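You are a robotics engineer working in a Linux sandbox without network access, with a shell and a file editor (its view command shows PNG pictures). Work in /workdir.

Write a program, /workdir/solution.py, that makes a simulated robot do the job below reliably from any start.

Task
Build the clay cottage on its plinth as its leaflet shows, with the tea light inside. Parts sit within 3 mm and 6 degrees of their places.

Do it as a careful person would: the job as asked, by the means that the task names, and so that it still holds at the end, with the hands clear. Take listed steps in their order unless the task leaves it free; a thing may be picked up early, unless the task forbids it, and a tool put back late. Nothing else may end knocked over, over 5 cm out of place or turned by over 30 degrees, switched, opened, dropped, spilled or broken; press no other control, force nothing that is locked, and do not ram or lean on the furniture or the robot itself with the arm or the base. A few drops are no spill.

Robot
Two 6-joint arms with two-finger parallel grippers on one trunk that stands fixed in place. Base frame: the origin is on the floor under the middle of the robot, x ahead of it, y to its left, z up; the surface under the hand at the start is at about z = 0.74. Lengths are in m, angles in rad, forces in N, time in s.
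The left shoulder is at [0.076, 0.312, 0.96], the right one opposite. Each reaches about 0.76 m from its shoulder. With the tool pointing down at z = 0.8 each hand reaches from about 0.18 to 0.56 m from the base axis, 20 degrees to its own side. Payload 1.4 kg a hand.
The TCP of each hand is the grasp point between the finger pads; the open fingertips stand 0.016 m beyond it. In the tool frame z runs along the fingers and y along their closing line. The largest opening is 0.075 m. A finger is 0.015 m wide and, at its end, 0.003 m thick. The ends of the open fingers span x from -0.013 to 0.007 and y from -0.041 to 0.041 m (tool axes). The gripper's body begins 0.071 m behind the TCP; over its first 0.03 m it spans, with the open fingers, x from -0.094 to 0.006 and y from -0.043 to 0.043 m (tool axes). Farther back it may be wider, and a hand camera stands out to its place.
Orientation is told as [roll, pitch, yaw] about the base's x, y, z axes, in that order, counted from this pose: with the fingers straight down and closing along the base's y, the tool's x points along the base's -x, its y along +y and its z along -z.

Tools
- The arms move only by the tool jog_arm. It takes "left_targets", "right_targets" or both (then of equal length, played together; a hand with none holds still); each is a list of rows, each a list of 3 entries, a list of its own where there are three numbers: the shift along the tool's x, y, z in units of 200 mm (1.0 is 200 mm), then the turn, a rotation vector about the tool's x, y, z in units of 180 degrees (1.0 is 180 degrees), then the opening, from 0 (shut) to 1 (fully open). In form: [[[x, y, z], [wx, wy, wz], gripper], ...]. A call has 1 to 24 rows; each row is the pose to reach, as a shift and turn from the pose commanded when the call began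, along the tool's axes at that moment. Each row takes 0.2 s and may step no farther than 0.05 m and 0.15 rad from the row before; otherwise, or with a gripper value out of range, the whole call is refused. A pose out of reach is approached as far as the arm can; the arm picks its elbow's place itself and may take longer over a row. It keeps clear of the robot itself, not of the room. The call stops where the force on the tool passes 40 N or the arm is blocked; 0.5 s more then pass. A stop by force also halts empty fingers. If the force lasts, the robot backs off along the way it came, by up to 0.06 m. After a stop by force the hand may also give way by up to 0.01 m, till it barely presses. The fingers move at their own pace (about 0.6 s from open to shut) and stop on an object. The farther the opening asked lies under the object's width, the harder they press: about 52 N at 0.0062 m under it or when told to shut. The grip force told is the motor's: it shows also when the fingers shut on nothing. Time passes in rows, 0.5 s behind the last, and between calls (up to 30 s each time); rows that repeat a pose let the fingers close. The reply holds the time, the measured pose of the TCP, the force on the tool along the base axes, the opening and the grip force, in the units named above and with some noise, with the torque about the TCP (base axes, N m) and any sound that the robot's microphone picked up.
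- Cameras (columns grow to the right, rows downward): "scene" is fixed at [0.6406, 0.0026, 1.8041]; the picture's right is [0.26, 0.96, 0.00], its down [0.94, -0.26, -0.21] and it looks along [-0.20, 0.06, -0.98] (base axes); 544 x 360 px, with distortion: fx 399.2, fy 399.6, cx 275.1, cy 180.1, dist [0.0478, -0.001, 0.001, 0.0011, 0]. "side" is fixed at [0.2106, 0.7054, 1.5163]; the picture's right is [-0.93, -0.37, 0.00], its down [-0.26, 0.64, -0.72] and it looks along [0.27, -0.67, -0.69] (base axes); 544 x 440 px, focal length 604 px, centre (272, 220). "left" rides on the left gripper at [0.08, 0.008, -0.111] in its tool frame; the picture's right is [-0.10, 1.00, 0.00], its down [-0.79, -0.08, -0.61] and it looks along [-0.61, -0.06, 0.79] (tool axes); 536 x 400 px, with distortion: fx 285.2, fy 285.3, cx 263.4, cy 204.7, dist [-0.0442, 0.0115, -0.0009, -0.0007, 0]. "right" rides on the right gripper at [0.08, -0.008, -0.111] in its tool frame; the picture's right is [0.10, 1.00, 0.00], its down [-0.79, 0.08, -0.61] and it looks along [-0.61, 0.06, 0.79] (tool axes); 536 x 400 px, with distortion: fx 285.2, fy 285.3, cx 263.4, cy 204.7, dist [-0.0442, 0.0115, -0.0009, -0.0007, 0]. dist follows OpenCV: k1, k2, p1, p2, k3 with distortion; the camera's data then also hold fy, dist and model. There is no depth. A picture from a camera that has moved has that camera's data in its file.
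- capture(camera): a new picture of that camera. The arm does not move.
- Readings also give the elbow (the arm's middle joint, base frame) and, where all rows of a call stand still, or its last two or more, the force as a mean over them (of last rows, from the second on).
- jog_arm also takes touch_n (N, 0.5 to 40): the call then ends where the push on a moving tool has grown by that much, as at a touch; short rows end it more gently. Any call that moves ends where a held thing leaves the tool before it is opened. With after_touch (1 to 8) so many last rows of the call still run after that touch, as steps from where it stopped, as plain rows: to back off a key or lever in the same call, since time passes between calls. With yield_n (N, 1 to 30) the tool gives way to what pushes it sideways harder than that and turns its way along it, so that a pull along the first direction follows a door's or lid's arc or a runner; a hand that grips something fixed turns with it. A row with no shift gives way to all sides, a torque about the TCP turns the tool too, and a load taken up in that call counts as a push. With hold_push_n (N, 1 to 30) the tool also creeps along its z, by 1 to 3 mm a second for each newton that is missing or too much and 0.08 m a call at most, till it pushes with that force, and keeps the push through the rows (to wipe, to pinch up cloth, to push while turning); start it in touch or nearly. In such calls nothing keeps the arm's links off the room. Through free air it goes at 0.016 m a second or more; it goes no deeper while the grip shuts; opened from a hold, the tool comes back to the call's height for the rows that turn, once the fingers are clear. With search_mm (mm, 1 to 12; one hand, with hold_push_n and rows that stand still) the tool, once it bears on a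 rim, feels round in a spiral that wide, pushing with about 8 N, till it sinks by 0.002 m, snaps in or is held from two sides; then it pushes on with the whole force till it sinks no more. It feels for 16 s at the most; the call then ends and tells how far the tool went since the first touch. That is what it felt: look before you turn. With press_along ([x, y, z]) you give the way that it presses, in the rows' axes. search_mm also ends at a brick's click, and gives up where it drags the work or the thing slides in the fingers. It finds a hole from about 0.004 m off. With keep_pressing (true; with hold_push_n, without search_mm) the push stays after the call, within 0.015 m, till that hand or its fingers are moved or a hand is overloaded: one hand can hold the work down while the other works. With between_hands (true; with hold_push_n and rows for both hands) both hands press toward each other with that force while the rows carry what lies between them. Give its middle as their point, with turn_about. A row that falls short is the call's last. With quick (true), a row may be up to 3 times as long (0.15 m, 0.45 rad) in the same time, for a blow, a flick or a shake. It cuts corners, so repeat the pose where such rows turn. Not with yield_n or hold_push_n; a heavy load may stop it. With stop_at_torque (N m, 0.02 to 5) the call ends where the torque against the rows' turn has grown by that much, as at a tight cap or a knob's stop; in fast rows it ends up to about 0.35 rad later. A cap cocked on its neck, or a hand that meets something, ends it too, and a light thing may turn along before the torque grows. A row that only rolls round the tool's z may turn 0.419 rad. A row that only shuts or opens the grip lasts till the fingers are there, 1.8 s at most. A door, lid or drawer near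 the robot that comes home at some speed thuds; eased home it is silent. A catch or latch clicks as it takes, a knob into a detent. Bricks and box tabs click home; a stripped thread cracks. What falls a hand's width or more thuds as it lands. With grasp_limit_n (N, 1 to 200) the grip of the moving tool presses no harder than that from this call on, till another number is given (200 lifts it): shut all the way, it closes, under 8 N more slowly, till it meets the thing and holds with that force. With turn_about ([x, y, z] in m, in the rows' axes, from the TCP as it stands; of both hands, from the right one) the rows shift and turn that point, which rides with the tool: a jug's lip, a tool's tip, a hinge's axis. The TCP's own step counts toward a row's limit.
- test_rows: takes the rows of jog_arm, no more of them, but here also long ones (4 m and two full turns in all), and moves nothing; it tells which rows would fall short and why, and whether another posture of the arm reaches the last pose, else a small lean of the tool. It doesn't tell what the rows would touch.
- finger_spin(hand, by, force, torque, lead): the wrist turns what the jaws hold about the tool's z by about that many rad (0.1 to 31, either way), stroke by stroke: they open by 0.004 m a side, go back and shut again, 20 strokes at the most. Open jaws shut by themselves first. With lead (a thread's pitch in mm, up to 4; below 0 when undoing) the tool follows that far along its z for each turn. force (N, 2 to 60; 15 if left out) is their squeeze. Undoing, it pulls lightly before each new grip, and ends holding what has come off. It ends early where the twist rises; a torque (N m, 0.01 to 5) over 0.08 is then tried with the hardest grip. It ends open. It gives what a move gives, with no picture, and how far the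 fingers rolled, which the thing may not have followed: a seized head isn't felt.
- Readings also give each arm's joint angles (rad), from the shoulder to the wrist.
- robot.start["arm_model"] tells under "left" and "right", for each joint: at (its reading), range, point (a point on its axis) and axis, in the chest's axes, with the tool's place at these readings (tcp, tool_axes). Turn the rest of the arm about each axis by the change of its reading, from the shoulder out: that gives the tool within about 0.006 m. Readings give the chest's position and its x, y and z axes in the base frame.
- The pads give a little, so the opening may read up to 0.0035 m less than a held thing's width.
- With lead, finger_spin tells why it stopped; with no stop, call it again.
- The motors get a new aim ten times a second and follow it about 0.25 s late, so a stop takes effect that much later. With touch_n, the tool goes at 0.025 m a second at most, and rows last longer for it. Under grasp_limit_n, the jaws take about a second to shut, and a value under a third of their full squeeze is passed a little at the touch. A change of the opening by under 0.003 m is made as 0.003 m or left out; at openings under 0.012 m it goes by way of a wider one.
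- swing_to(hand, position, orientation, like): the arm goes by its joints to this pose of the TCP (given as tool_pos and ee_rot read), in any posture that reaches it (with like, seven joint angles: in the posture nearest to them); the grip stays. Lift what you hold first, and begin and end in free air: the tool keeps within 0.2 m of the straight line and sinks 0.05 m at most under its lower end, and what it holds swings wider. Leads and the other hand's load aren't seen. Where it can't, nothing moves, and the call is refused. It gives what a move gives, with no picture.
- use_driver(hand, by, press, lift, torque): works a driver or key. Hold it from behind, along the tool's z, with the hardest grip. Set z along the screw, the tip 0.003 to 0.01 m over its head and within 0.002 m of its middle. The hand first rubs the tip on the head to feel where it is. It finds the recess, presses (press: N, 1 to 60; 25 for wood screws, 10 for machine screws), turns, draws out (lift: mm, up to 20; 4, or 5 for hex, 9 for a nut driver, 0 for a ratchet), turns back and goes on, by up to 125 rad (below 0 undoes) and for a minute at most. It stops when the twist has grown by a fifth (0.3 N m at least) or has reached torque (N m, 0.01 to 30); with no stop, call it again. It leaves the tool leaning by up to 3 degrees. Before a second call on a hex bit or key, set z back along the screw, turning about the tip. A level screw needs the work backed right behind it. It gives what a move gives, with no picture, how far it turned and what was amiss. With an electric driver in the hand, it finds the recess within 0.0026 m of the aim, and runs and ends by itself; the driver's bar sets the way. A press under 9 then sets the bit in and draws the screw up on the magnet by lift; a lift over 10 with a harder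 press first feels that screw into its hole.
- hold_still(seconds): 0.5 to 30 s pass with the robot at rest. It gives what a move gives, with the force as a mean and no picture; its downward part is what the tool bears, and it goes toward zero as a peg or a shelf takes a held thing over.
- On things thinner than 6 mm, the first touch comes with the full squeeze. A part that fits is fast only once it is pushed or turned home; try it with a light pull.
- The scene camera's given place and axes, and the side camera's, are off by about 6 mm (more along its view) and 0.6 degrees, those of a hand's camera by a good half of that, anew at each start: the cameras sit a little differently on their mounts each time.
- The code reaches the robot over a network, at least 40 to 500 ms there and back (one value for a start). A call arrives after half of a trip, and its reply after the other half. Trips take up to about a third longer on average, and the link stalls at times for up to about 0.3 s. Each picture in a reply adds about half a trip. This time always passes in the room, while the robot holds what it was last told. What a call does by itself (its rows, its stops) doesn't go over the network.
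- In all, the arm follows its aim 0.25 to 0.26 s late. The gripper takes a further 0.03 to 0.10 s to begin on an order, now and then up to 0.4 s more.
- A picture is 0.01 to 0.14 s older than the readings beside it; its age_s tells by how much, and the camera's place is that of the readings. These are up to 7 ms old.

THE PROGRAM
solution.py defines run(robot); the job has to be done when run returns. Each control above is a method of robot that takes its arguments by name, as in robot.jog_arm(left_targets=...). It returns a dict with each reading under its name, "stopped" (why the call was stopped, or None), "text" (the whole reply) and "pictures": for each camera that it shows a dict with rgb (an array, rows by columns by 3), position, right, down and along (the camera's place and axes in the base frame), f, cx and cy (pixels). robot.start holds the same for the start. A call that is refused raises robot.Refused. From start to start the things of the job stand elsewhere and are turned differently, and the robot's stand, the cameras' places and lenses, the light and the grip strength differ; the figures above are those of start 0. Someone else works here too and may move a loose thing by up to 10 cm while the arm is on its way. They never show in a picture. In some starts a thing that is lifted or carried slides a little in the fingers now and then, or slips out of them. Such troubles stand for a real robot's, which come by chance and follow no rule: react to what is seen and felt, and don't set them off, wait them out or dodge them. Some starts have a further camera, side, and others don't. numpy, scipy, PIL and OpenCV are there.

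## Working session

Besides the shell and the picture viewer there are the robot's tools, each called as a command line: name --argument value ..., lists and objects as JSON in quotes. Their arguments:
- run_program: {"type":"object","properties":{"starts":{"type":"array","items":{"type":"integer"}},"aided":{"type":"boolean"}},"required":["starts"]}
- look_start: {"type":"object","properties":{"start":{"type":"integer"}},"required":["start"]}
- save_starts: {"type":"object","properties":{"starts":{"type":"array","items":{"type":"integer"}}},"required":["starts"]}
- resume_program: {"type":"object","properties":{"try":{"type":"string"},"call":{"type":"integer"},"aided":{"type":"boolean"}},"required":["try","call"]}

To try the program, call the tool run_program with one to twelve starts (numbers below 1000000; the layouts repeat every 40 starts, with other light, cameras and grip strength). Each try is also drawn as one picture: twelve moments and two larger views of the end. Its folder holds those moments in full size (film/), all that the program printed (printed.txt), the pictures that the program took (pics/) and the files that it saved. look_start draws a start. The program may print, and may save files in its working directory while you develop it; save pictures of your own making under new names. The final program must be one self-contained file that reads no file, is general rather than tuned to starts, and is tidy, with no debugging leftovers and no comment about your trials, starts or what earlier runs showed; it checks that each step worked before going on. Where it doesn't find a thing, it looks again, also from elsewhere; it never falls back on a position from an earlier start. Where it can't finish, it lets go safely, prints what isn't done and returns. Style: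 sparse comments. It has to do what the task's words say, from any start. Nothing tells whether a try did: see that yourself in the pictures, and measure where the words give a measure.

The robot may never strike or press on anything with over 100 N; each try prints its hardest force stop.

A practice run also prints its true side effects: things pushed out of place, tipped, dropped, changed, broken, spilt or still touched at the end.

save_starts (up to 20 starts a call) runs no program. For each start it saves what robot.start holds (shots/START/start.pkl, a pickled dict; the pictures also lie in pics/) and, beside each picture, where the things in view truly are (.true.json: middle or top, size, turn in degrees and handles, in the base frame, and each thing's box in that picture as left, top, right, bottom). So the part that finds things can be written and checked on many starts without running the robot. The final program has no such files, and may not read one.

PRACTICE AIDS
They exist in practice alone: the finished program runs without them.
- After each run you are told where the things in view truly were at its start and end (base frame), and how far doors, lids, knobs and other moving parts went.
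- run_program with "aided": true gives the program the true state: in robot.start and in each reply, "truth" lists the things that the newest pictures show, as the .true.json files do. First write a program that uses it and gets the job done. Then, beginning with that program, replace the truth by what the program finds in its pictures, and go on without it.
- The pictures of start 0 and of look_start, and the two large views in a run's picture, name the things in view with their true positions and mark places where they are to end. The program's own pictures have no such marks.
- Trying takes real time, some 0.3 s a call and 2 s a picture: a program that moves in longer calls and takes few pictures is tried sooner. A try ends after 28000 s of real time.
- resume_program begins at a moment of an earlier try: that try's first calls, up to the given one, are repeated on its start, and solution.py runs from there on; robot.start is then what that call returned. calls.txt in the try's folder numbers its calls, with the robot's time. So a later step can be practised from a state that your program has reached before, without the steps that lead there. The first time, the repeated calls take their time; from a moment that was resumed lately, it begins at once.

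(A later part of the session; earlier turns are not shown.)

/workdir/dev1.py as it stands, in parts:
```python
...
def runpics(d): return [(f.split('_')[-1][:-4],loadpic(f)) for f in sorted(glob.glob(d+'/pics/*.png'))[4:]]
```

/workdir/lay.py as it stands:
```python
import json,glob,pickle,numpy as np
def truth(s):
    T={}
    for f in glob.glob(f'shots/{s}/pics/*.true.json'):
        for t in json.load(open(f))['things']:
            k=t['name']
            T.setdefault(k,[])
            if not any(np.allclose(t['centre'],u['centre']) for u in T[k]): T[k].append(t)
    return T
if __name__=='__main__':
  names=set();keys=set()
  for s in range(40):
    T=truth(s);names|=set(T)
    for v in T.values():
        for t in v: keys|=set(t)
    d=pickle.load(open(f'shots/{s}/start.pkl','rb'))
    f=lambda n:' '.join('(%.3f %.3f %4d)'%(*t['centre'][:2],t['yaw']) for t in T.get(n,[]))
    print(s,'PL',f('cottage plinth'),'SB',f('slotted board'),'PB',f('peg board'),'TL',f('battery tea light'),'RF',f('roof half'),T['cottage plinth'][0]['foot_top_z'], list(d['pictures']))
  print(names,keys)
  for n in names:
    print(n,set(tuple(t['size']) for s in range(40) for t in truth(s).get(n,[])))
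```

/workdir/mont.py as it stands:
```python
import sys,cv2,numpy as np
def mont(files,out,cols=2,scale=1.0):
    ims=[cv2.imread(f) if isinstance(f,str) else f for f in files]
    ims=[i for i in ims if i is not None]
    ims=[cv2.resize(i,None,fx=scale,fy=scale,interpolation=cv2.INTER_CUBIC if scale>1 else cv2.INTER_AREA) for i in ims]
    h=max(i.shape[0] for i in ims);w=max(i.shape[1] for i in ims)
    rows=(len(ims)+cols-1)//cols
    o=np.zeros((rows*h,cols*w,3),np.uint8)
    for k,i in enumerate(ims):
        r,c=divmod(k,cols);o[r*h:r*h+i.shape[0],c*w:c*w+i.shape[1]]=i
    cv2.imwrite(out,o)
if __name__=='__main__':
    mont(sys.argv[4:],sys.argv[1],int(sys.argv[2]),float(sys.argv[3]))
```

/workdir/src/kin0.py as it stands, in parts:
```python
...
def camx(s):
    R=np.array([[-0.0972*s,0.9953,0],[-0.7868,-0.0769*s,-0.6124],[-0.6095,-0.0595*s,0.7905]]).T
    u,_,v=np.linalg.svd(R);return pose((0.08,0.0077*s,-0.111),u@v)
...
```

```bash
cd /workdir && cat fitpl.py fitkin.py calib0.py exp/e5.py
```

```text
exec(open('/workdir/dev1.py').read())
par=dict(hx=107.5,hy=68,r=38,gx=38,gy0=-26,gy1=46,ix=30,iy0=-18,iy1=38,wr=19.5,wy=10,dx0=-19.5,dx1=-12,dy0=-52,dy1=-29,fx0=40,fx1=92,fy0=-42.5,fy1=-35,ax=-80,ay=32,bx=80,by=24,hr=4.2,s1x=2,s1y=-41,s2x=7,s2y=-57,sa=8.5,sb=6,gd=8,wd=4,sd=8,h=14)
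def plinth(P,done=True):
    g=type('P',(),P);m=Model()
    m.prism(rounded(g.hx,g.hy,g.r),-g.h,0,1,pockets=[(box(-g.gx,g.gx,g.gy0,g.gy1),g.gd,box(-g.ix,g.ix,g.iy0,g.iy1),[(circle(0,g.wy,g.wr,32),g.wd)]),(box(g.dx0,g.dx1,g.dy0,g.dy1),g.sd),(box(g.fx0,g.fx1,g.fy0,g.fy1),g.sd),(circle(g.ax,g.ay,g.hr,14),10),(circle(g.bx,g.by,g.hr,14),10)])
    m.prism(circle(g.s1x,g.s1y,g.sa,20,g.sb),-0.1,0.1,2);m.prism(circle(g.s2x,g.s2y,g.sa,20,g.sb),-0.1,0.1,2)
    return m.done() if done else m
def meas(p,m,T,R,toponly=True):
    lens=Lens(p);img=p['rgb'].astype(np.float32)
    i,uv,n,fr=vis(lens,[(m,T)],0)
    top=np.abs(m.points[i,2]-0.0001)<0.00015
    k=top|(not toponly)&(m.points[i,2]<-0.001)
    i,uv,n,top=i[k],uv[k],n[k],top[k]
    s,P=profiles(lens,img,uv,n,R);d,w,G,A,B=cands(s,P,6)
    def dark(c): return (np.abs(c[...,1]-c[...,2])<0.12*c[...,1])&(c[...,1]<c[...,0]*1.08)&(c[...,1]<130)
    w=np.minimum(w/12,1)*(w>3)*~(dark(A)|dark(B))
    sg=np.where(m.normals[m.sides[i,0],2]>0.9,1,-1)[:,None]
    pol=(G[...,0]*sg>0)|~top[:,None]
    return i,uv,n,d,w*np.where(pol,1,0.02)
def solve(p,m,T,ms,sigs,T0=None):
    lens=Lens(p);i,uv,n,d,w=ms
    for sg in sigs:
        X=app(T,m.points[i]);e=d-((lens.pixel(X)-uv)*n).sum(1)[:,None]
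        k=w*np.exp(-0.5*(e/sg)**2);k/=k.sum(1,keepdims=True)+0.1
        W=k.sum(1);r=(k*e).sum(1)/W.clip(1e-9);g,J=jpose(lens,X,n)
        H=J.T@(J*W[:,None])/sg**2/10+np.diag([1/.01**2]*3+[1/.05**2]*3)
        T=se3(np.linalg.solve(H,J.T@(W*r)/sg**2/10))@T
    return T,W,r,g,J
def coarse(p,m,T):
    lens=Lens(p);i,uv,n,d,w=meas(p,m,T,45);best=[]
    for dx in range(-40,41,2):
        for dy in range(-40,41,2):
            e=d-(n@[dx,dy])[:,None];best.append(((w*np.exp(-0.5*(e/2.5)**2)).max(1).sum(),dx,dy))
    _,dx,dy=max(best);return pose(R=rv([-dy/300,dx/300,0]))@T
if __name__=='__main__':
    log=pickle.load(open('runs/006_start38/log.pkl','rb'))[:40]
    P=pose((0.367,0.064,0.754),rz(np.radians(83)));m=plinth(par)
    Ts=[]
    for l in log:
        p=l[4];T=coarse(p,m,inv(campose(p))@P)
        for R,sg in [(16,[6,5,4,4,3,3]),(10,[3,2,2,2,1.5,1.5]),(5,[1.5,1,1,1])]:
            T,W,r,*_=solve(p,m,T,meas(p,m,T,R),sg)
        Ts.append(T)
    free=[k for k in par if k not in('hx',)]
    for it in range(5):
        m=plinth(par);dV=[]
        for k in free:
            V=np.array(plinth({**par,k:par[k]+0.01},False).verts);D=(V-m.verts)/0.01
            dV.append(D[m.ends[:,0]]*(1-m.share)+D[m.ends[:,1]]*m.share)
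        dV=np.array(dV);H=np.eye(len(free))*1.0;b=np.zeros(len(free));st=[]
        for j,l in enumerate(log):
            p=l[4];ms=meas(p,m,Ts[j],4,toponly=it<2)
            Ts[j],W,r,g,J=solve(p,m,Ts[j],ms,[1,0.8,0.7,0.7] if it>1 else [1.5,1.5,1.2])
            A=np.einsum('knc,nc->nk',dV[:,ms[0]],g@Ts[j][:3,:3]);sw=np.sqrt(W)[:,None]
            A=A*sw;Jw=J*sw;A-=Jw@np.linalg.lstsq(Jw,A,rcond=None)[0]
            H+=A.T@A;b+=A.T@(r*sw[:,0]);st.append((W.mean(),np.sqrt((W*r*r).sum()/W.sum())))
        x=np.linalg.solve(H,b)
        for k,v in zip(free,x): par[k]+=v
        print(np.mean(st,0),{k:round(float(v),2) for k,v in par.items()})
    print(np.array(st).T.round(2))
    pickle.dump((par,Ts),open('plfit.pkl','wb'))
    mont([overlay(log[j][4],[(m,Ts[j])],1.6) for j in (2,11,14,20,27,37)],'v/a.png',2)
exec(open('/workdir/dev1.py').read())
from scipy.optimize import least_squares
log=pickle.load(open('runs/006_start38/log.pkl','rb'))[:40]
par,Ts=pickle.load(open('plfit.pkl','rb'))
for T in Ts: T[:3,3]*=1.0047
def gtorque(s,q):
    F=frames(s,q);A=axes(s)
    M=[(1,1.3,[0,0,0.13]),(2,1.0,[-0.05,0,0.12]),(3,0.45,[0,0,0.05]),(4,0.4,[0,0,0]),(6,0.75,[-0.04,0,-0.08])]
    t=np.zeros(6)
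    for k,m,c in M:
        c=app(F[k],c)
        for j in range(min(k+1,6)): t[j]+=(F[j][:3,:3]@A[j])@np.cross(c-F[j][:3,3],[0,0,-9.81*m])
    return t
for side,idx in (('left',range(24)),('right',range(24,40))):
    s=SG[side];Q=[ik(s,campose(log[i][4])@inv(camx(s))) for i in idx];Q=[q if q is not None else qread(log[i][3],side) for q,i in zip(Q,idx)]
    Qc=[ik(s,log[i][2]) for i in idx]
    G=np.array([gtorque(s,q) for q in Q]);D=np.sign(np.diff(np.array([Q[0]*0]+Q),axis=0))
    print(side,'torque',G.mean(0),G.std(0))
    for name,use in [('offs',[]),('flex',[0]),('sign',[1]),('dir',[2]),('scale',[3]),('flex+sign',[0,1]),('flex+dir',[0,2]),('flex+sign+scale',[0,1,3]),('all',[0,1,2,3])]:
        def res(x,full=False):
            P=pose((0.367+x[0],0.064+x[1],0.754),rz(np.radians(83)+x[2]));r=[]
            for k,i in enumerate(idx):
                B=[G[k],np.tanh(G[k]/0.05),D[k],Q[k]-np.mean(Q,0)]
                q=Q[k]+x[3:9]+sum(x[15+6*a:21+6*a]*B[u] for a,u in enumerate(use))
                C=fk(s,q)@camx(s)@se3(x[9:15]);Cm=P@inv(Ts[i])
                pt=inv(C)@Cm@[0,0,0.2,1]
                r+=list((pt[:3]-[0,0,0.2])/0.0005)+list(logr(C[:3,:3].T@Cm[:3,:3])/0.003)
            if full: return np.array(r).reshape(-1,6)*([.5]*3+[3]*3)
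            return np.r_[r,x[:2]/0.0004,x[2]/0.005,x[3:9]/0.05,x[9:12]/0.003,x[12:15]/0.006,x[15:]/0.02]
        x=least_squares(res,np.zeros(15+6*len(use))).x
        print(name,'rms',res(x,True).std(0).round(2),'off',(x[3:9]*1e3).round(),'cam',(x[9:15]*1e3).round(1),'\n     ',(x[15:]*1e3).round(1))
exec(open('/workdir/dev1.py').read())
OFF={'left':(np.array([-17,9,-2,51,23,8.])*1e-3,np.array([-0.9,-2.7,6.8,7.3,-1.6,-0.8])*1e-3),'right':(np.array([-2,-3,16,-10,9,-26.])*1e-3,np.array([0.8,0.5,-1.4,-2.1,-3.8,-3.9])*1e-3)}
def truecam(side,p,r=None):
    s=SG[side];q=ik(s,campose(p)@inv(camx(s)))
    if q is None: q=qread(r,side)
    return fk(s,q+OFF[side][0])@camx(s)@se3(OFF[side][1])
OFF={'left':np.array([-17,9,-2,51,23,8.])*1e-3,'right':np.array([-2,-3,16,-10,9,-26.])*1e-3}
def run(robot):
    A=Arm(robot,'right');L=Arm(robot,'left')
    log=[]
    def cap(a,tag,b=None):
        r=robot.capture(camera=a.side);log.append((tag,a.side,a.T.copy(),{k:v for k,v in (b or a).last.items() if k not in('pictures','truth')},r['pictures'][a.side]))
    def cal(a,T): return fk(a.s,ik(a.s,T)-OFF[a.side])
    def show(a):
        r=a.last;print(r['t'],r[a.side+'_tool_pos'],r[a.side+'_ft_force'],r[a.side+'_grip_width'],r[a.side+'_grip_force'],r['stopped'],[k for k in r['text'].split('\n') if not k.startswith(('left_','right_','chest','t:','left joints','right joints'))])
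    jmove(A,tool([0.3,-0.42,0.97],0,10))
    for a in (L,A):
        jmove(a,tool([0.45,0.45*a.s,1.15],20*a.s,85))
        for g in (1,0.8,0.6,0.4,0.25,0.12,0):
            a.go(a.T,g,hold=2);cap(a,'grip')
        a.go(a.T,1,hold=2)
        jmove(a,tool([0.3,0.42*a.s,0.97],0,10))
    jmove(L,tool([0.42,0.12,0.95],-15,5))
    jmove(A,tool([0.42,-0.04,0.93],85,40));show(A)
    for y in (-120,-90,-45,0,45,85):
        jmove(L,tool([0.42,0.085,0.85],y,0));cap(A,'other',L);show(L)
    L.go(L.T,0.1,hold=2)
    for y in (85,0,-90):
        jmove(L,tool([0.42,0.085,0.85],y,0));cap(A,'other',L);show(L)
    jmove(A,tool([0.3,-0.42,0.97],0,10))
    P=pose((0.367,0.064,0.754),rz(np.radians(83)))
    c=(P@[0,0.012,0,1])[:3]+[0.004,0,0]
    jmove(L,cal(L,tool(c+[0,0,0.08],-7,0)));L.go(L.T,0.065/0.075,hold=1)
    L.go(cal(L,tool(c+[0,0,0.022],-7,0)));cap(L,'pl');show(L)
    L.go(cal(L,tool(c+[0,0,0.006],-7,0)),step=0.005);show(L);cap(L,'pl')
    L.go(L.T,0,hold=3);show(L)
    for k in range(1,9):
        L.go(cal(L,tool(c+[0.014*k,-0.005*k,0.008],-7-8*k,0)),step=0.005);show(L)
    cap(L,'pl')
    L.go(L.T,0.065/0.075,hold=3);show(L)
    L.go(cal(L,tool(c+[0.1,-0.04,0.15],-7-64,0)));show(L)
    jmove(L,tool([0.3,0.30,0.95],0,0))
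    pickle.dump(log,open('log.pkl','wb'))
```

View /workdir/start0/pics/000_scene.png

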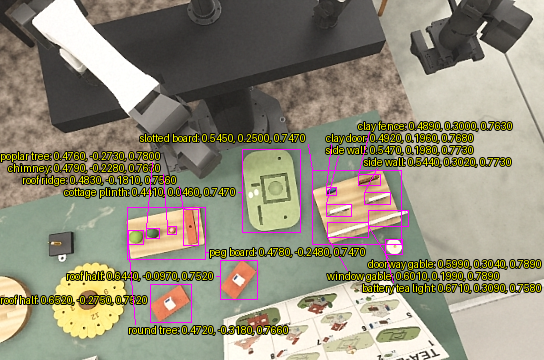

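View /workdir/start0/pics/000_side.png

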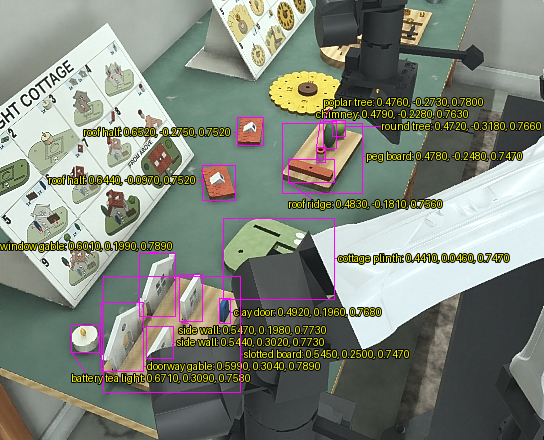

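```bash
cd /workdir && python3 lay.py | cut -c1-220; ls runs/004_start0/pics | wc -l; cat shots/0/pics/*scene.true.json | head -c 2500
```

```text
0 PL (0.441 0.046   -8) SB (0.545 0.250  -88) PB (0.478 -0.248  -94) TL (0.671 0.309  -79) RF (0.644 -0.097 -143) (0.652 -0.275 -162) [0.74, 0.754] ['scene', 'right', 'left', 'side']
1 PL (0.489 0.015  -82) SB (0.523 0.269  -89) PB (0.358 -0.240 -106) TL (0.348 -0.035   27) RF (0.642 0.065    9) (0.577 -0.198 -140) [0.74, 0.754] ['scene', 'right', 'left', 'side']
2 PL (0.397 0.015  174) SB (0.518 0.260  -81) PB (0.416 -0.230  -68) TL (0.304 0.195  -98) RF (0.576 -0.009  -49) (0.567 -0.308 -116) [0.74, 0.754] ['scene', 'right', 'left', 'side']
3 PL (0.574 0.017  -80) SB  PB (0.465 -0.225  -94) TL (0.447 0.014  -73) RF (0.587 -0.153   70) (0.676 -0.295   92) [0.74, 0.754] ['scene', 'right', 'left', 'side']
4 PL (0.431 0.072  100) SB (0.475 0.319  -92) PB (0.382 -0.187 -113) TL (0.313 0.243  -27) RF (0.299 0.012 -178) (0.593 -0.165  -17) [0.74, 0.754] ['scene', 'right', 'left', 'side']
5 PL (0.508 -0.039   23) SB (0.530 0.214  -88) PB (0.454 -0.275  -55) TL (0.407 0.149  -32) RF (0.306 -0.136   12) (0.679 -0.257   31) [0.74, 0.754] ['scene', 'right', 'left', 'side']
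6 PL (0.435 0.060  -85) SB (0.424 0.306  -98) PB (0.328 -0.188  -82) TL (0.581 0.144  -19) RF (0.587 -0.118    7) (0.473 -0.241 -148) [0.74, 0.754] ['scene', 'right', 'left', 'side']
7 PL (0.364 -0.052  166) SB (0.522 0.202  -97) PB (0.447 -0.295  -81) TL (0.325 0.187  -88) RF (0.589 -0.071  -55) (0.337 -0.250    5) [0.74, 0.754] ['scene', 'right', 'left', 'side']
8 PL (0.488 0.070  -96) SB (0.538 0.310  -92) PB (0.389 -0.187  -99) TL (0.297 0.200 -123) RF (0.333 0.069  115) (0.646 -0.167  158) [0.74, 0.754] ['scene', 'right', 'left', 'side']
9 PL (0.537 0.067 -169) SB  PB  TL (0.445 0.262   -3) RF (0.672 -0.097   72) (0.679 -0.210  -81) [0.74, 0.754] ['scene', 'right', 'left', 'side']
10 PL (0.554 0.070 -179) SB  PB  TL (0.363 0.077  -52) RF (0.650 -0.068   62) (0.680 -0.244   84) [0.74, 0.754] ['scene', 'right', 'left', 'side']
11 PL (0.441 0.059  -89) SB (0.403 0.303  -82) PB  TL (0.277 0.201  151) RF (0.272 -0.134  -85) (0.617 -0.174 -126) [0.74, 0.754] ['scene', 'right', 'left', 'side']
12 PL (0.520 0.016 -158) SB (0.531 0.258  -90) PB (0.388 -0.221 -103) TL (0.302 0.087 -131) RF (0.585 -0.173  113) (0.527 -0.299 -151) [0.74, 0.754] ['scene', 'right', 'left', 'side']
13 PL (0.556 -0.026 -175) SB (0.476 0.194 -103) PB (0.423 -0.238 -112) TL (0.341 0.124  175) RF (0.385 -0.038  -31) (0.610 -0.287  -14) [0.74, 0.754] ['scene', 'right', 'left', 'side']
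14 PL (0.322 0.024  -94) SB (0.448 0.265  -91) PB (0.382 -0.239  -71) TL (0.320 0.256  146) RF (0.485 0.066  -84) (0.536 -0.141  -77) [0.74, 0.754] ['scene', 'right', 'left', 'side']
15 PL (0.549 -0.030  -90) SB (0.513 0.212  -86) PB (0.474 -0.254  -88) TL (0.673 -0.055   96) RF (0.688 -0.200   85) (0.631 -0.327  -58) [0.74, 0.754] ['scene', 'right', 'left', 'side']
16 PL (0.426 0.066 -103) SB (0.501 0.328  -92) PB (0.363 -0.191  -81) TL (0.561 0.128  -36) RF (0.579 -0.039  162) (0.511 -0.242 -111) [0.74, 0.754] ['scene', 'right', 'left', 'side']
17 PL (0.512 0.016  -23) SB (0.536 0.259  -84) PB (0.414 -0.220  -99) TL (0.292 -0.038  104) RF (0.553 -0.153  -87) (0.544 -0.266   59) [0.74, 0.754] ['scene', 'right', 'left', 'side']
18 PL (0.516 -0.038  -87) SB (0.567 0.211  -98) PB (0.368 -0.292 -100) TL (0.306 0.116   72) RF (0.330 -0.021   16) (0.650 -0.226   84) [0.74, 0.754] ['scene', 'right', 'left', 'side']
19 PL (0.575 0.023 -175) SB  PB  TL (0.359 0.138  146) RF (0.734 -0.277   15) (0.633 -0.224  -68) [0.74, 0.754] ['scene', 'right', 'left', 'side']
20 PL (0.454 -0.076  -25) SB  PB (0.447 -0.334  -88) TL (0.646 0.080  -82) RF (0.580 -0.242 -111) (0.618 -0.336   71) [0.74, 0.754] ['scene', 'right', 'left', 'side']
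21 PL (0.486 0.017  166) SB  PB (0.453 -0.199  -97) TL (0.444 0.269  -60) RF (0.614 -0.140  -98) (0.600 -0.289  -63) [0.74, 0.754] ['scene', 'right', 'left', 'side']
22 PL (0.460 0.011  -96) SB  PB  TL (0.267 -0.051   14) RF (0.570 -0.177 -113) (0.615 -0.291 -158) [0.74, 0.754] ['scene', 'right', 'left', 'side']
23 PL (0.402 -0.016   -6) SB (0.502 0.177  -91) PB (0.471 -0.231  -94) TL (0.342 0.143  149) RF (0.629 0.058 -179) (0.610 -0.268  117) [0.74, 0.754] ['scene', 'right', 'left', 'side']
24 PL (0.326 0.074 -145) SB (0.351 0.312  -85) PB (0.323 -0.187 -100) TL (0.527 0.040  -81) RF (0.502 -0.086 -172) (0.544 -0.251  -87) [0.74, 0.754] ['scene', 'right', 'left', 'side']
25 PL (0.487 -0.093  -87) SB (0.555 0.157  -91) PB (0.402 -0.339 -103) TL (0.360 0.069 -113) RF (0.576 -0.256  -75) (0.557 -0.379  109) [0.74, 0.754] ['scene', 'right', 'left', 'side']
26 PL (0.432 0.020   85) SB (0.484 0.266  -81) PB (0.418 -0.220  -86) TL (0.345 0.253   15) RF (0.631 -0.261  -31) (0.307 -0.178 -168) [0.74, 0.754] ['scene', 'right', 'left', 'side']
27 PL (0.488 0.061  -85) SB  PB  TL (0.337 0.085 -109) RF (0.562 -0.134  -82) (0.662 -0.231 -136) [0.74, 0.754] ['scene', 'right', 'left', 'side']
28 PL (0.545 -0.058    1) SB  PB (0.409 -0.273  -73) TL (0.390 -0.027  -22) RF (0.761 -0.376  126) (0.544 -0.354    0) [0.74, 0.754] ['scene', 'right', 'left', 'side']
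29 PL (0.541 -0.015    7) SB (0.557 0.280  -89) PB (0.369 -0.221 -105) TL (0.463 0.112  174) RF (0.585 -0.237 -108) (0.348 0.064  -91) [0.74, 0.754] ['scene', 'right', 'left', 'side']
30 PL (0.469 0.064   82) SB (0.463 0.313  -79) PB (0.322 -0.183  -90) TL (0.308 0.111   -1) RF (0.296 0.015   29) (0.457 -0.230  -97) [0.74, 0.754] ['scene', 'right', 'left', 'side']
31 PL (0.391 0.089 -166) SB (0.366 0.309  -88) PB (0.329 -0.178 -101) TL (0.216 -0.111   94) RF (0.520 -0.162   22) (0.670 -0.165 -115) [0.74, 0.754] ['scene', 'right', 'left', 'side']
32 PL (0.499 0.020  -90) SB (0.496 0.256  -83) PB (0.361 -0.201  -95) TL (0.334 -0.016  165) RF (0.534 -0.164 -122) (0.754 -0.181   81) [0.74, 0.754] ['scene', 'right', 'left', 'side']
33 PL (0.510 0.020  -88) SB  PB (0.389 -0.219 -100) TL (0.328 0.164 -146) RF (0.385 0.007 -171) (0.625 -0.310  -91) [0.74, 0.754] ['scene', 'right', 'left', 'side']
34 PL (0.420 -0.034 -147) SB (0.460 0.219  -86) PB (0.366 -0.283  -72) TL (0.286 0.131    7) RF (0.514 -0.239  -71) (0.620 -0.258   24) [0.74, 0.754] ['scene', 'right', 'left', 'side']
35 PL (0.460 0.038   15) SB  PB (0.429 -0.238  -80) TL (0.405 0.172  -74) RF (0.653 -0.066   15) (0.635 -0.186  169) [0.74, 0.754] ['scene', 'right', 'left', 'side']
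36 PL (0.439 -0.036   75) SB (0.412 0.219  -87) PB (0.330 -0.294  -88) TL (0.202 0.126   58) RF (0.485 -0.238  -80) (0.204 -0.302  165) [0.74, 0.754] ['scene', 'right', 'left', 'side']
37 PL (0.440 -0.040  -92) SB (0.381 0.206  -93) PB (0.358 -0.289 -106) TL (0.300 0.052   88) RF (0.577 0.080  156) (0.652 -0.280    2) [0.74, 0.754] ['scene', 'right', 'left', 'side']
38 PL (0.367 0.064   83) SB (0.433 0.312  -77) PB (0.310 -0.186  -89) TL (0.234 0.114  120) RF (0.559 -0.204  107) (0.442 -0.173  177) [0.74, 0.754] ['scene', 'right', 'left', 'side']
39 PL (0.470 0.031  160) SB (0.568 0.269  -85) PB  TL (0.426 0.303   20) RF (0.652 -0.019  -17) (0.752 -0.237   20) [0.74, 0.754] ['scene', 'right', 'left', 'side']
{'battery tea light', 'window gable', 'round tree', 'clock movement', 'clay door', 'sunflower dial', 'peg board', 'clay fence', 'roof ridge', 'poplar tree', 'cottage plinth', 'doorway gable', 'slotted board', 'roof half'
battery tea light {(0.038, 0.038, 0.036)}
window gable {(0.105, 0.008, 0.086)}
round tree {(0.033, 0.033, 0.044)}
clock movement {(0.056, 0.072, 0.068)}
clay door {(0.022, 0.007, 0.045)}
sunflower dial {(0.173, 0.173, 0.019)}
peg board {(0.19, 0.1, 0.015)}
clay fence {(0.052, 0.007, 0.034)}
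roof ridge {(0.022, 0.088, 0.021)}
poplar tree {(0.025, 0.025, 0.072)}
cottage plinth {(0.215, 0.136, 0.014)}
doorway gable {(0.105, 0.008, 0.086)}
slotted board {(0.196, 0.146, 0.015)}
roof half {(0.049, 0.088, 0.023)}
chimney {(0.019, 0.019, 0.032)}
side wall {(0.056, 0.008, 0.055)}
44
{"time_s": 0.0, "things": [{"name": "cottage plinth", "centre": [0.441, 0.046, 0.747], "size": [0.215, 0.136, 0.014], "yaw": -8.0, "tilt": 0, "foot_top_z": [0.74, 0.754], "box": [242, 149, 300, 232]}, {"name": "doorway gable", "centre": [0.599, 0.304, 0.789], "size": [0.105, 0.008, 0.086], "yaw": -88.0, "tilt": 0, "foot_top_z": [0.746, 0.833], "box": [368, 210, 408, 226]}, {"name": "window gable", "centre": [0.601, 0.199, 0.789], "size": [0.105, 0.008, 0.086], "yaw": -88.0, "tilt": 0, "foot_top_z": [0.746, 0.832], "box": [327, 222, 368, 237]}, {"name": "side wall", "centre": [0.544, 0.302, 0.773], "size": [0.056, 0.008, 0.055], "yaw": -88.0, "tilt": 0, "foot_top_z": [0.746, 0.801], "box": [364, 192, 390, 204]}, {"name": "side wall", "centre": [0.547, 0.198, 0.773], "size": [0.056, 0.008, 0.055], "yaw": -88.0, "tilt": 0, "foot_top_z": [0.746, 0.801], "box": [326, 204, 351, 216]}, {"name": "clay door", "centre": [0.492, 0.196, 0.768], "size": [0.022, 0.007, 0.045], "yaw": -88.0, "tilt": 0, "foot_top_z": [0.746, 0.791], "box": [326, 187, 336, 195]}, {"name": "clay fence", "centre": [0.489, 0.3, 0.763], "size": [0.052, 0.007, 0.034], "yaw": -88.0, "tilt": 0, "foot_top_z": [0.746, 0.78], "box": [358, 174, 380, 185]}, {"name": "roof half", "centre": [0.644, -0.097, 0.752], "size": [0.049, 0.088, 0.023], "yaw": -143.0, "tilt": 0, "foot_top_z": [0.74, 0.763], "box": [220, 260, 257, 299]}, {"name": "roof half", "centre": [0.652, -0.275, 0.752], "size": [0.049, 0.088, 0.023], "yaw": -162.0, "tilt":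 0, "foot_top_z": [0.74, 0.763], "box": [150, 284, 191, 322]}, {"name": "roof ridge", "centre": [0.483, -0.181, 0.756], "size": [0.022, 0.088, 0.021], "yaw": -94.0, "tilt": 0, "foot_top_z": [0.746, 0.767], "box": [183, 209, 198, 245]}, {"name": "chimney", "centre": [0.479, -0.228, 0.763], "size": [0.019, 0.019, 0.032], "yaw": -94.0, "tilt": 0, "foot_top_z": [0.747, 0.779], "box": [167, 226, 176, 234]}, {"name": "poplar tree", "centre": [0.476, -0.273, 0.78], "size": [0.025, 0.025, 0.072], "yaw": -94.0, "tilt": 0, "foot_top_z": [0.744, 0.816], "box": [146, 228, 159, 238]}, {"name": "round tree", "centre": [0.472, -0.318, 0.766], "size": [0.033, 0.033, 0.044], "yaw": -94.0, "tilt": 0, "foot_top_z": [0.744, 0.788], "box": [128, 230, 143, 244]}, {"name": "battery tea light", "centre": [0.671, 0.309, 0.758], "size": [0.038, 0.038, 0.036], "yaw": -79.0, "tilt": 0, "foot_top_z": [0.74, 0.776], "box": [385, 239, 402, 254]}, {"name": "peg board", "centre": [0.478, -0.248, 0.747], "
```

```bash
cd /workdir && ls runs/004_start0/pics/*.png && cat exp/e1.py && python3 -c "
import cv2,glob
from mont import mont
fs=sorted(glob.glob('runs/004_start0/pics/*.png'))[4:]
mont([cv2.imread(f)[::-1,::-1].copy() for f in fs],'v/a.png',4,0.9)
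"
```

```text
runs/004_start0/pics/000_left.png
runs/004_start0/pics/000_right.png
runs/004_start0/pics/000_scene.png
runs/004_start0/pics/000_side.png
runs/004_start0/pics/002_right.png
runs/004_start0/pics/005_right.png
runs/004_start0/pics/008_right.png
runs/004_start0/pics/010_right.png
runs/004_start0/pics/014_right.png
runs/004_start0/pics/016_right.png
runs/004_start0/pics/018_right.png
runs/004_start0/pics/022_right.png
runs/004_start0/pics/024_right.png
runs/004_start0/pics/027_right.png
runs/004_start0/pics/030_right.png
runs/004_start0/pics/033_right.png
runs/004_start0/pics/037_left.png
runs/004_start0/pics/039_left.png
runs/004_start0/pics/041_left.png
runs/004_start0/pics/044_left.png
runs/004_start0/pics/046_left.png
runs/004_start0/pics/048_scene.png
def run(robot):
    A=Arm(robot,'right');L=Arm(robot,'left')
    out=[]
    def cap(c,tag):
        r=robot.capture(camera=c);out.append((tag,r));return r
    print(robot.start.keys()); print(robot.start.get('truth'))
    r=A.go([0.35,-0.05,1.0],tool(20,25));print(r['text']);print(r.keys(),r['pictures'].keys())
    r=cap('right','a');print(r['text']);print(r.keys(),r['pictures'].keys())
    print(robot.test_rows(right_targets=[[[0,0,2.0],[0,0,0],1.0]]))
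    A.go([0.55,0.0,0.98],tool(10,65));cap('right','leaf')
    A.go([0.62,0.0,0.95],tool(10,65));cap('right','leaf')
    A.go([0.62,0.0,0.88],tool(10,65));cap('right','leaf')
    A.go([0.45,-0.05,0.95],tool(10,30))
    A.go([0.44,0.04,0.86],tool(40,0));cap('right','plinth')
    A.go([0.44,0.04,0.80],tool(40,0));cap('right','plinth')
    A.go([0.48,0.04,0.80],tool(40,15));cap('right','plinth')
    A.go([0.46,-0.1,0.88],tool(0,0))
    A.go([0.48,-0.25,0.86],tool(0,0));cap('right','peg')
    A.go([0.47,-0.20,0.82],tool(0,20));cap('right','peg')
    A.go([0.44,-0.25,0.80],tool(0,50));cap('right','peg')
    A.go([0.48,-0.25,0.90],tool(0,40))
    A.go([0.644,-0.097,0.80],tool(20,45));cap('right','roof')
    A.go([0.652,-0.275,0.80],tool(0,45));cap('right','roof')
    A.go([0.35,-0.4,0.95],tool(0,0))
    L.go([0.45,0.25,0.9],tool(0,10));cap('left','slot')
    L.go([0.52,0.25,0.87],tool(0,35));cap('left','slot')
    L.go([0.57,0.25,0.87],tool(0,55));cap('left','slot')
    L.go([0.62,0.17,0.95],tool(-10,65));cap('left','leaf')
    L.go([0.62,0.17,0.88],tool(-10,65));cap('left','leaf')
    L.go([0.35,0.4,0.95],tool(0,0))
    cap('scene','end')
    pickle.dump(out,open('out.pkl','wb'))
```

View /workdir/v/a.png

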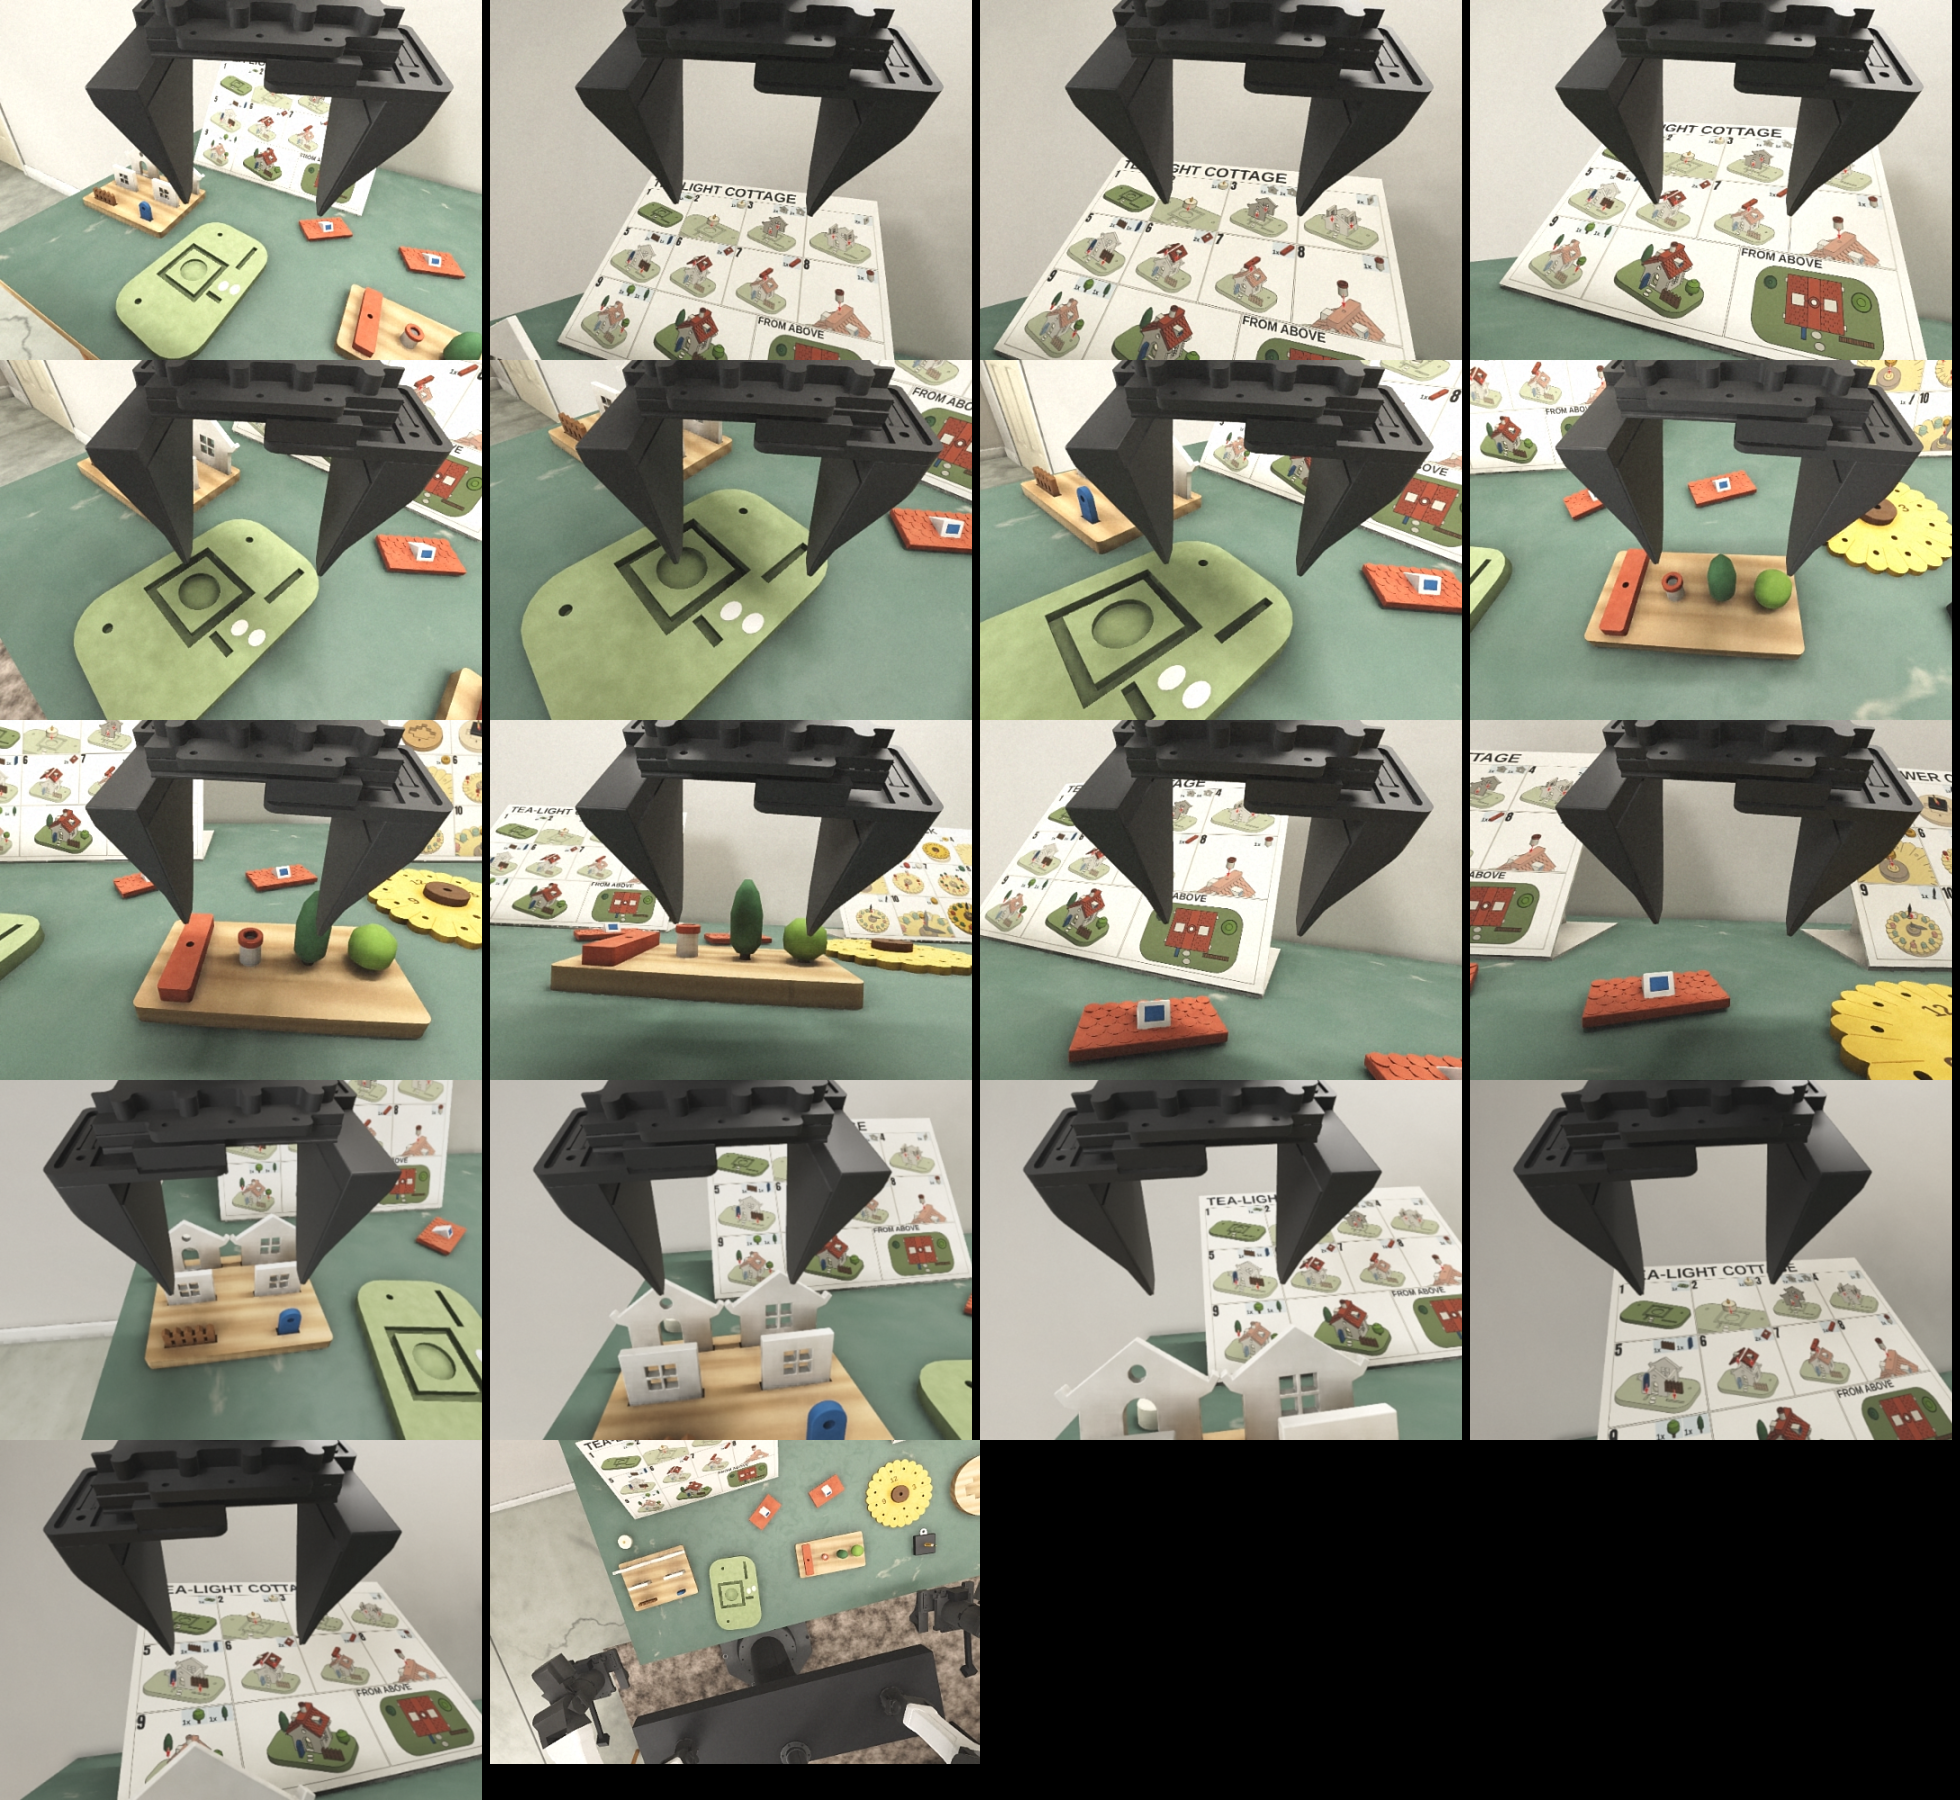

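```bash
cd /workdir && python3 -c "
exec(open('dev1.py').read())
P=runpics('runs/008_start38')
def b(p,g=0.55): return (255*(p['rgb'][::-1,::-1,::-1]/255.)**g).astype(np.uint8)
mont([b(P[i][1]) for i in (7,11,14,15,16,17,18,19,21)],'v/a.png',3,1.2)
"
```

```text
(no output)
```

View /workdir/v/a.png

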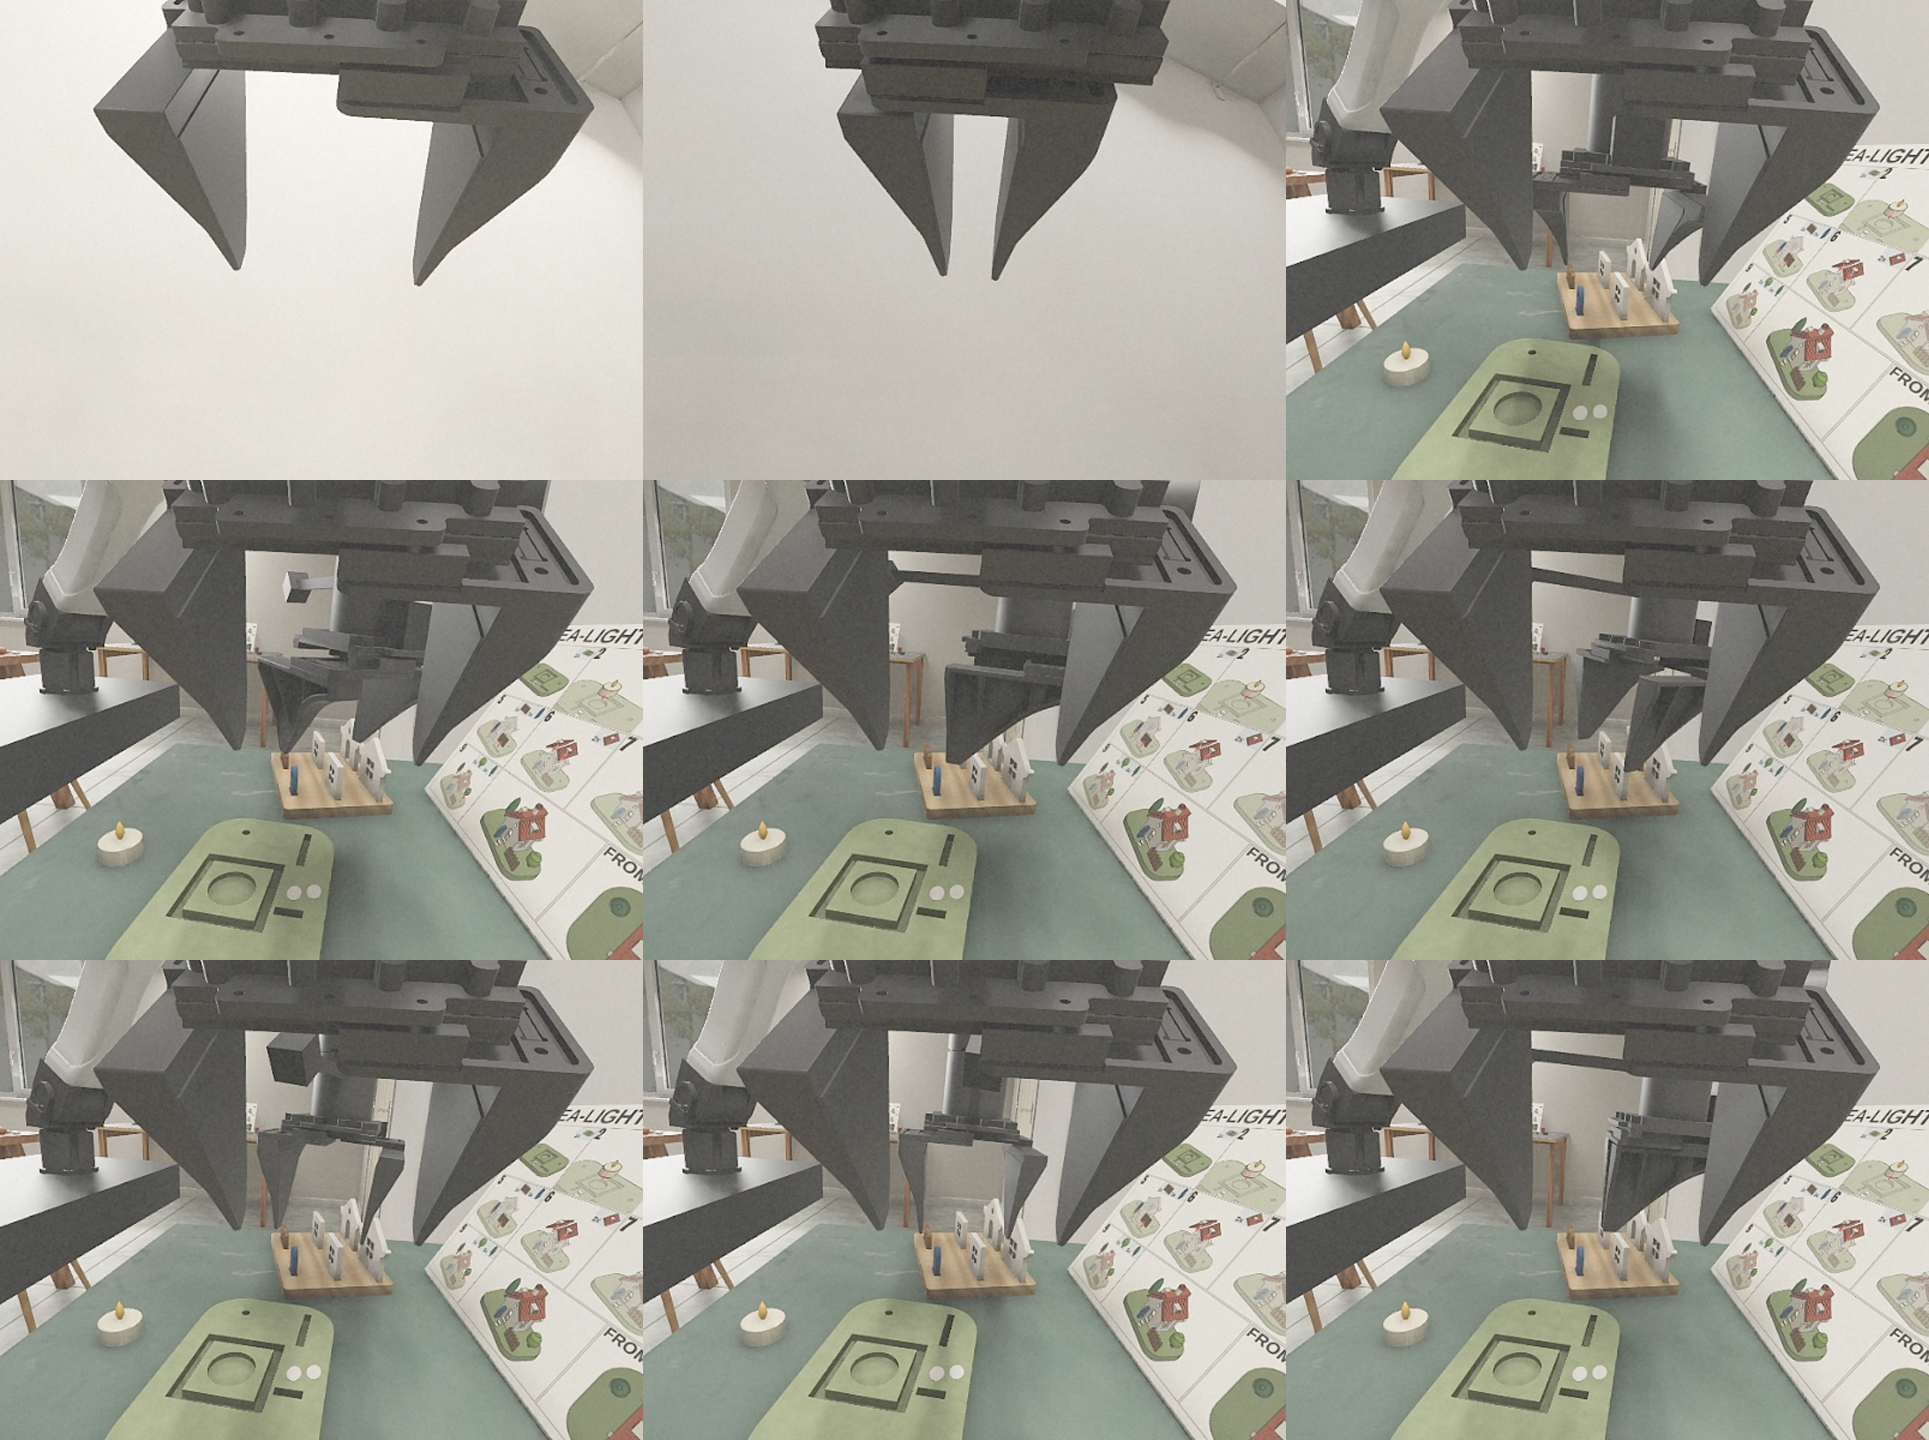

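```bash
cd /workdir && cat > t.py <<'E'
exec(open('dev1.py').read())
P=runpics('runs/008_start38');p=P[7][1]
K=np.array([[p['f'],0,p['cx']],[0,p['fy'],p['cy']],[0,0,1]])
C=camx(-1)
def ray(u):
    x=cv2.undistortPoints(np.array([[u]],float),K,np.array(p['dist']))[0,0];return C[:3,:3]@[x[0],x[1],1]
for n,sg,a,b in [('tip',-1,(187,161),(242,166)),('kink',-1,(160,191),(225,197)),('bend',-1,(78,256),(163,263)),('base',-1,(41,310),(141,319)),('bar',-1,(255,308),(345,313)),('tip',1,(339,174),(285,170)),('kink',1,(363,207),(302,202)),('bend',1,(446,287),(368,285)),('base',1,(458,309),(374,304)),('basein',1,(399,305),(310,304))]:
    A=np.c_[ray(a),-ray(b)];t=np.linalg.lstsq(A,np.array([0,sg*0.028,0]),rcond=None)[0]
    X=C[:3,3]+ray(a)*t[0];print(n,sg,(X*1e3).round(1),(sg*X[1]*1e3-37.5).round(1))
def b(p,g=0.5): return (255*(p['rgb'][::-1,::-1,::-1]/255.)**g).astype(np.uint8)
mont([b(P[i][1])[60:260,170:400] for i in (14,15,16,17,18,19,20,21,22)],'v/a.png',3,2.8)
print(P[7][1].keys())
E
python3 t.py
```

```text
tip -1 [  5.6 -39.4  16.8] 1.9
kink -1 [  5.8 -45.2 -10.8] 7.7
bend -1 [  4.3 -61.8 -48.2] 24.3
base -1 [  3.3 -62.8 -67.6] 25.3
bar -1 [  2.8  -2.7 -62.3] -34.8
tip 1 [ 7.2 38.4 14. ] 0.9
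kink 1 [  5.5  44.8 -10.4] 7.3
bend 1 [  5.4  62.6 -52.5] 25.1
base 1 [  5.8  61.9 -61.3] 24.4
basein 1 [  7.   41.4 -61.6] 3.9
dict_keys(['position', 'right', 'down', 'along', 'f', 'cx', 'cy', 'fy', 'dist', 'model', 'age_s', 'rgb'])
```

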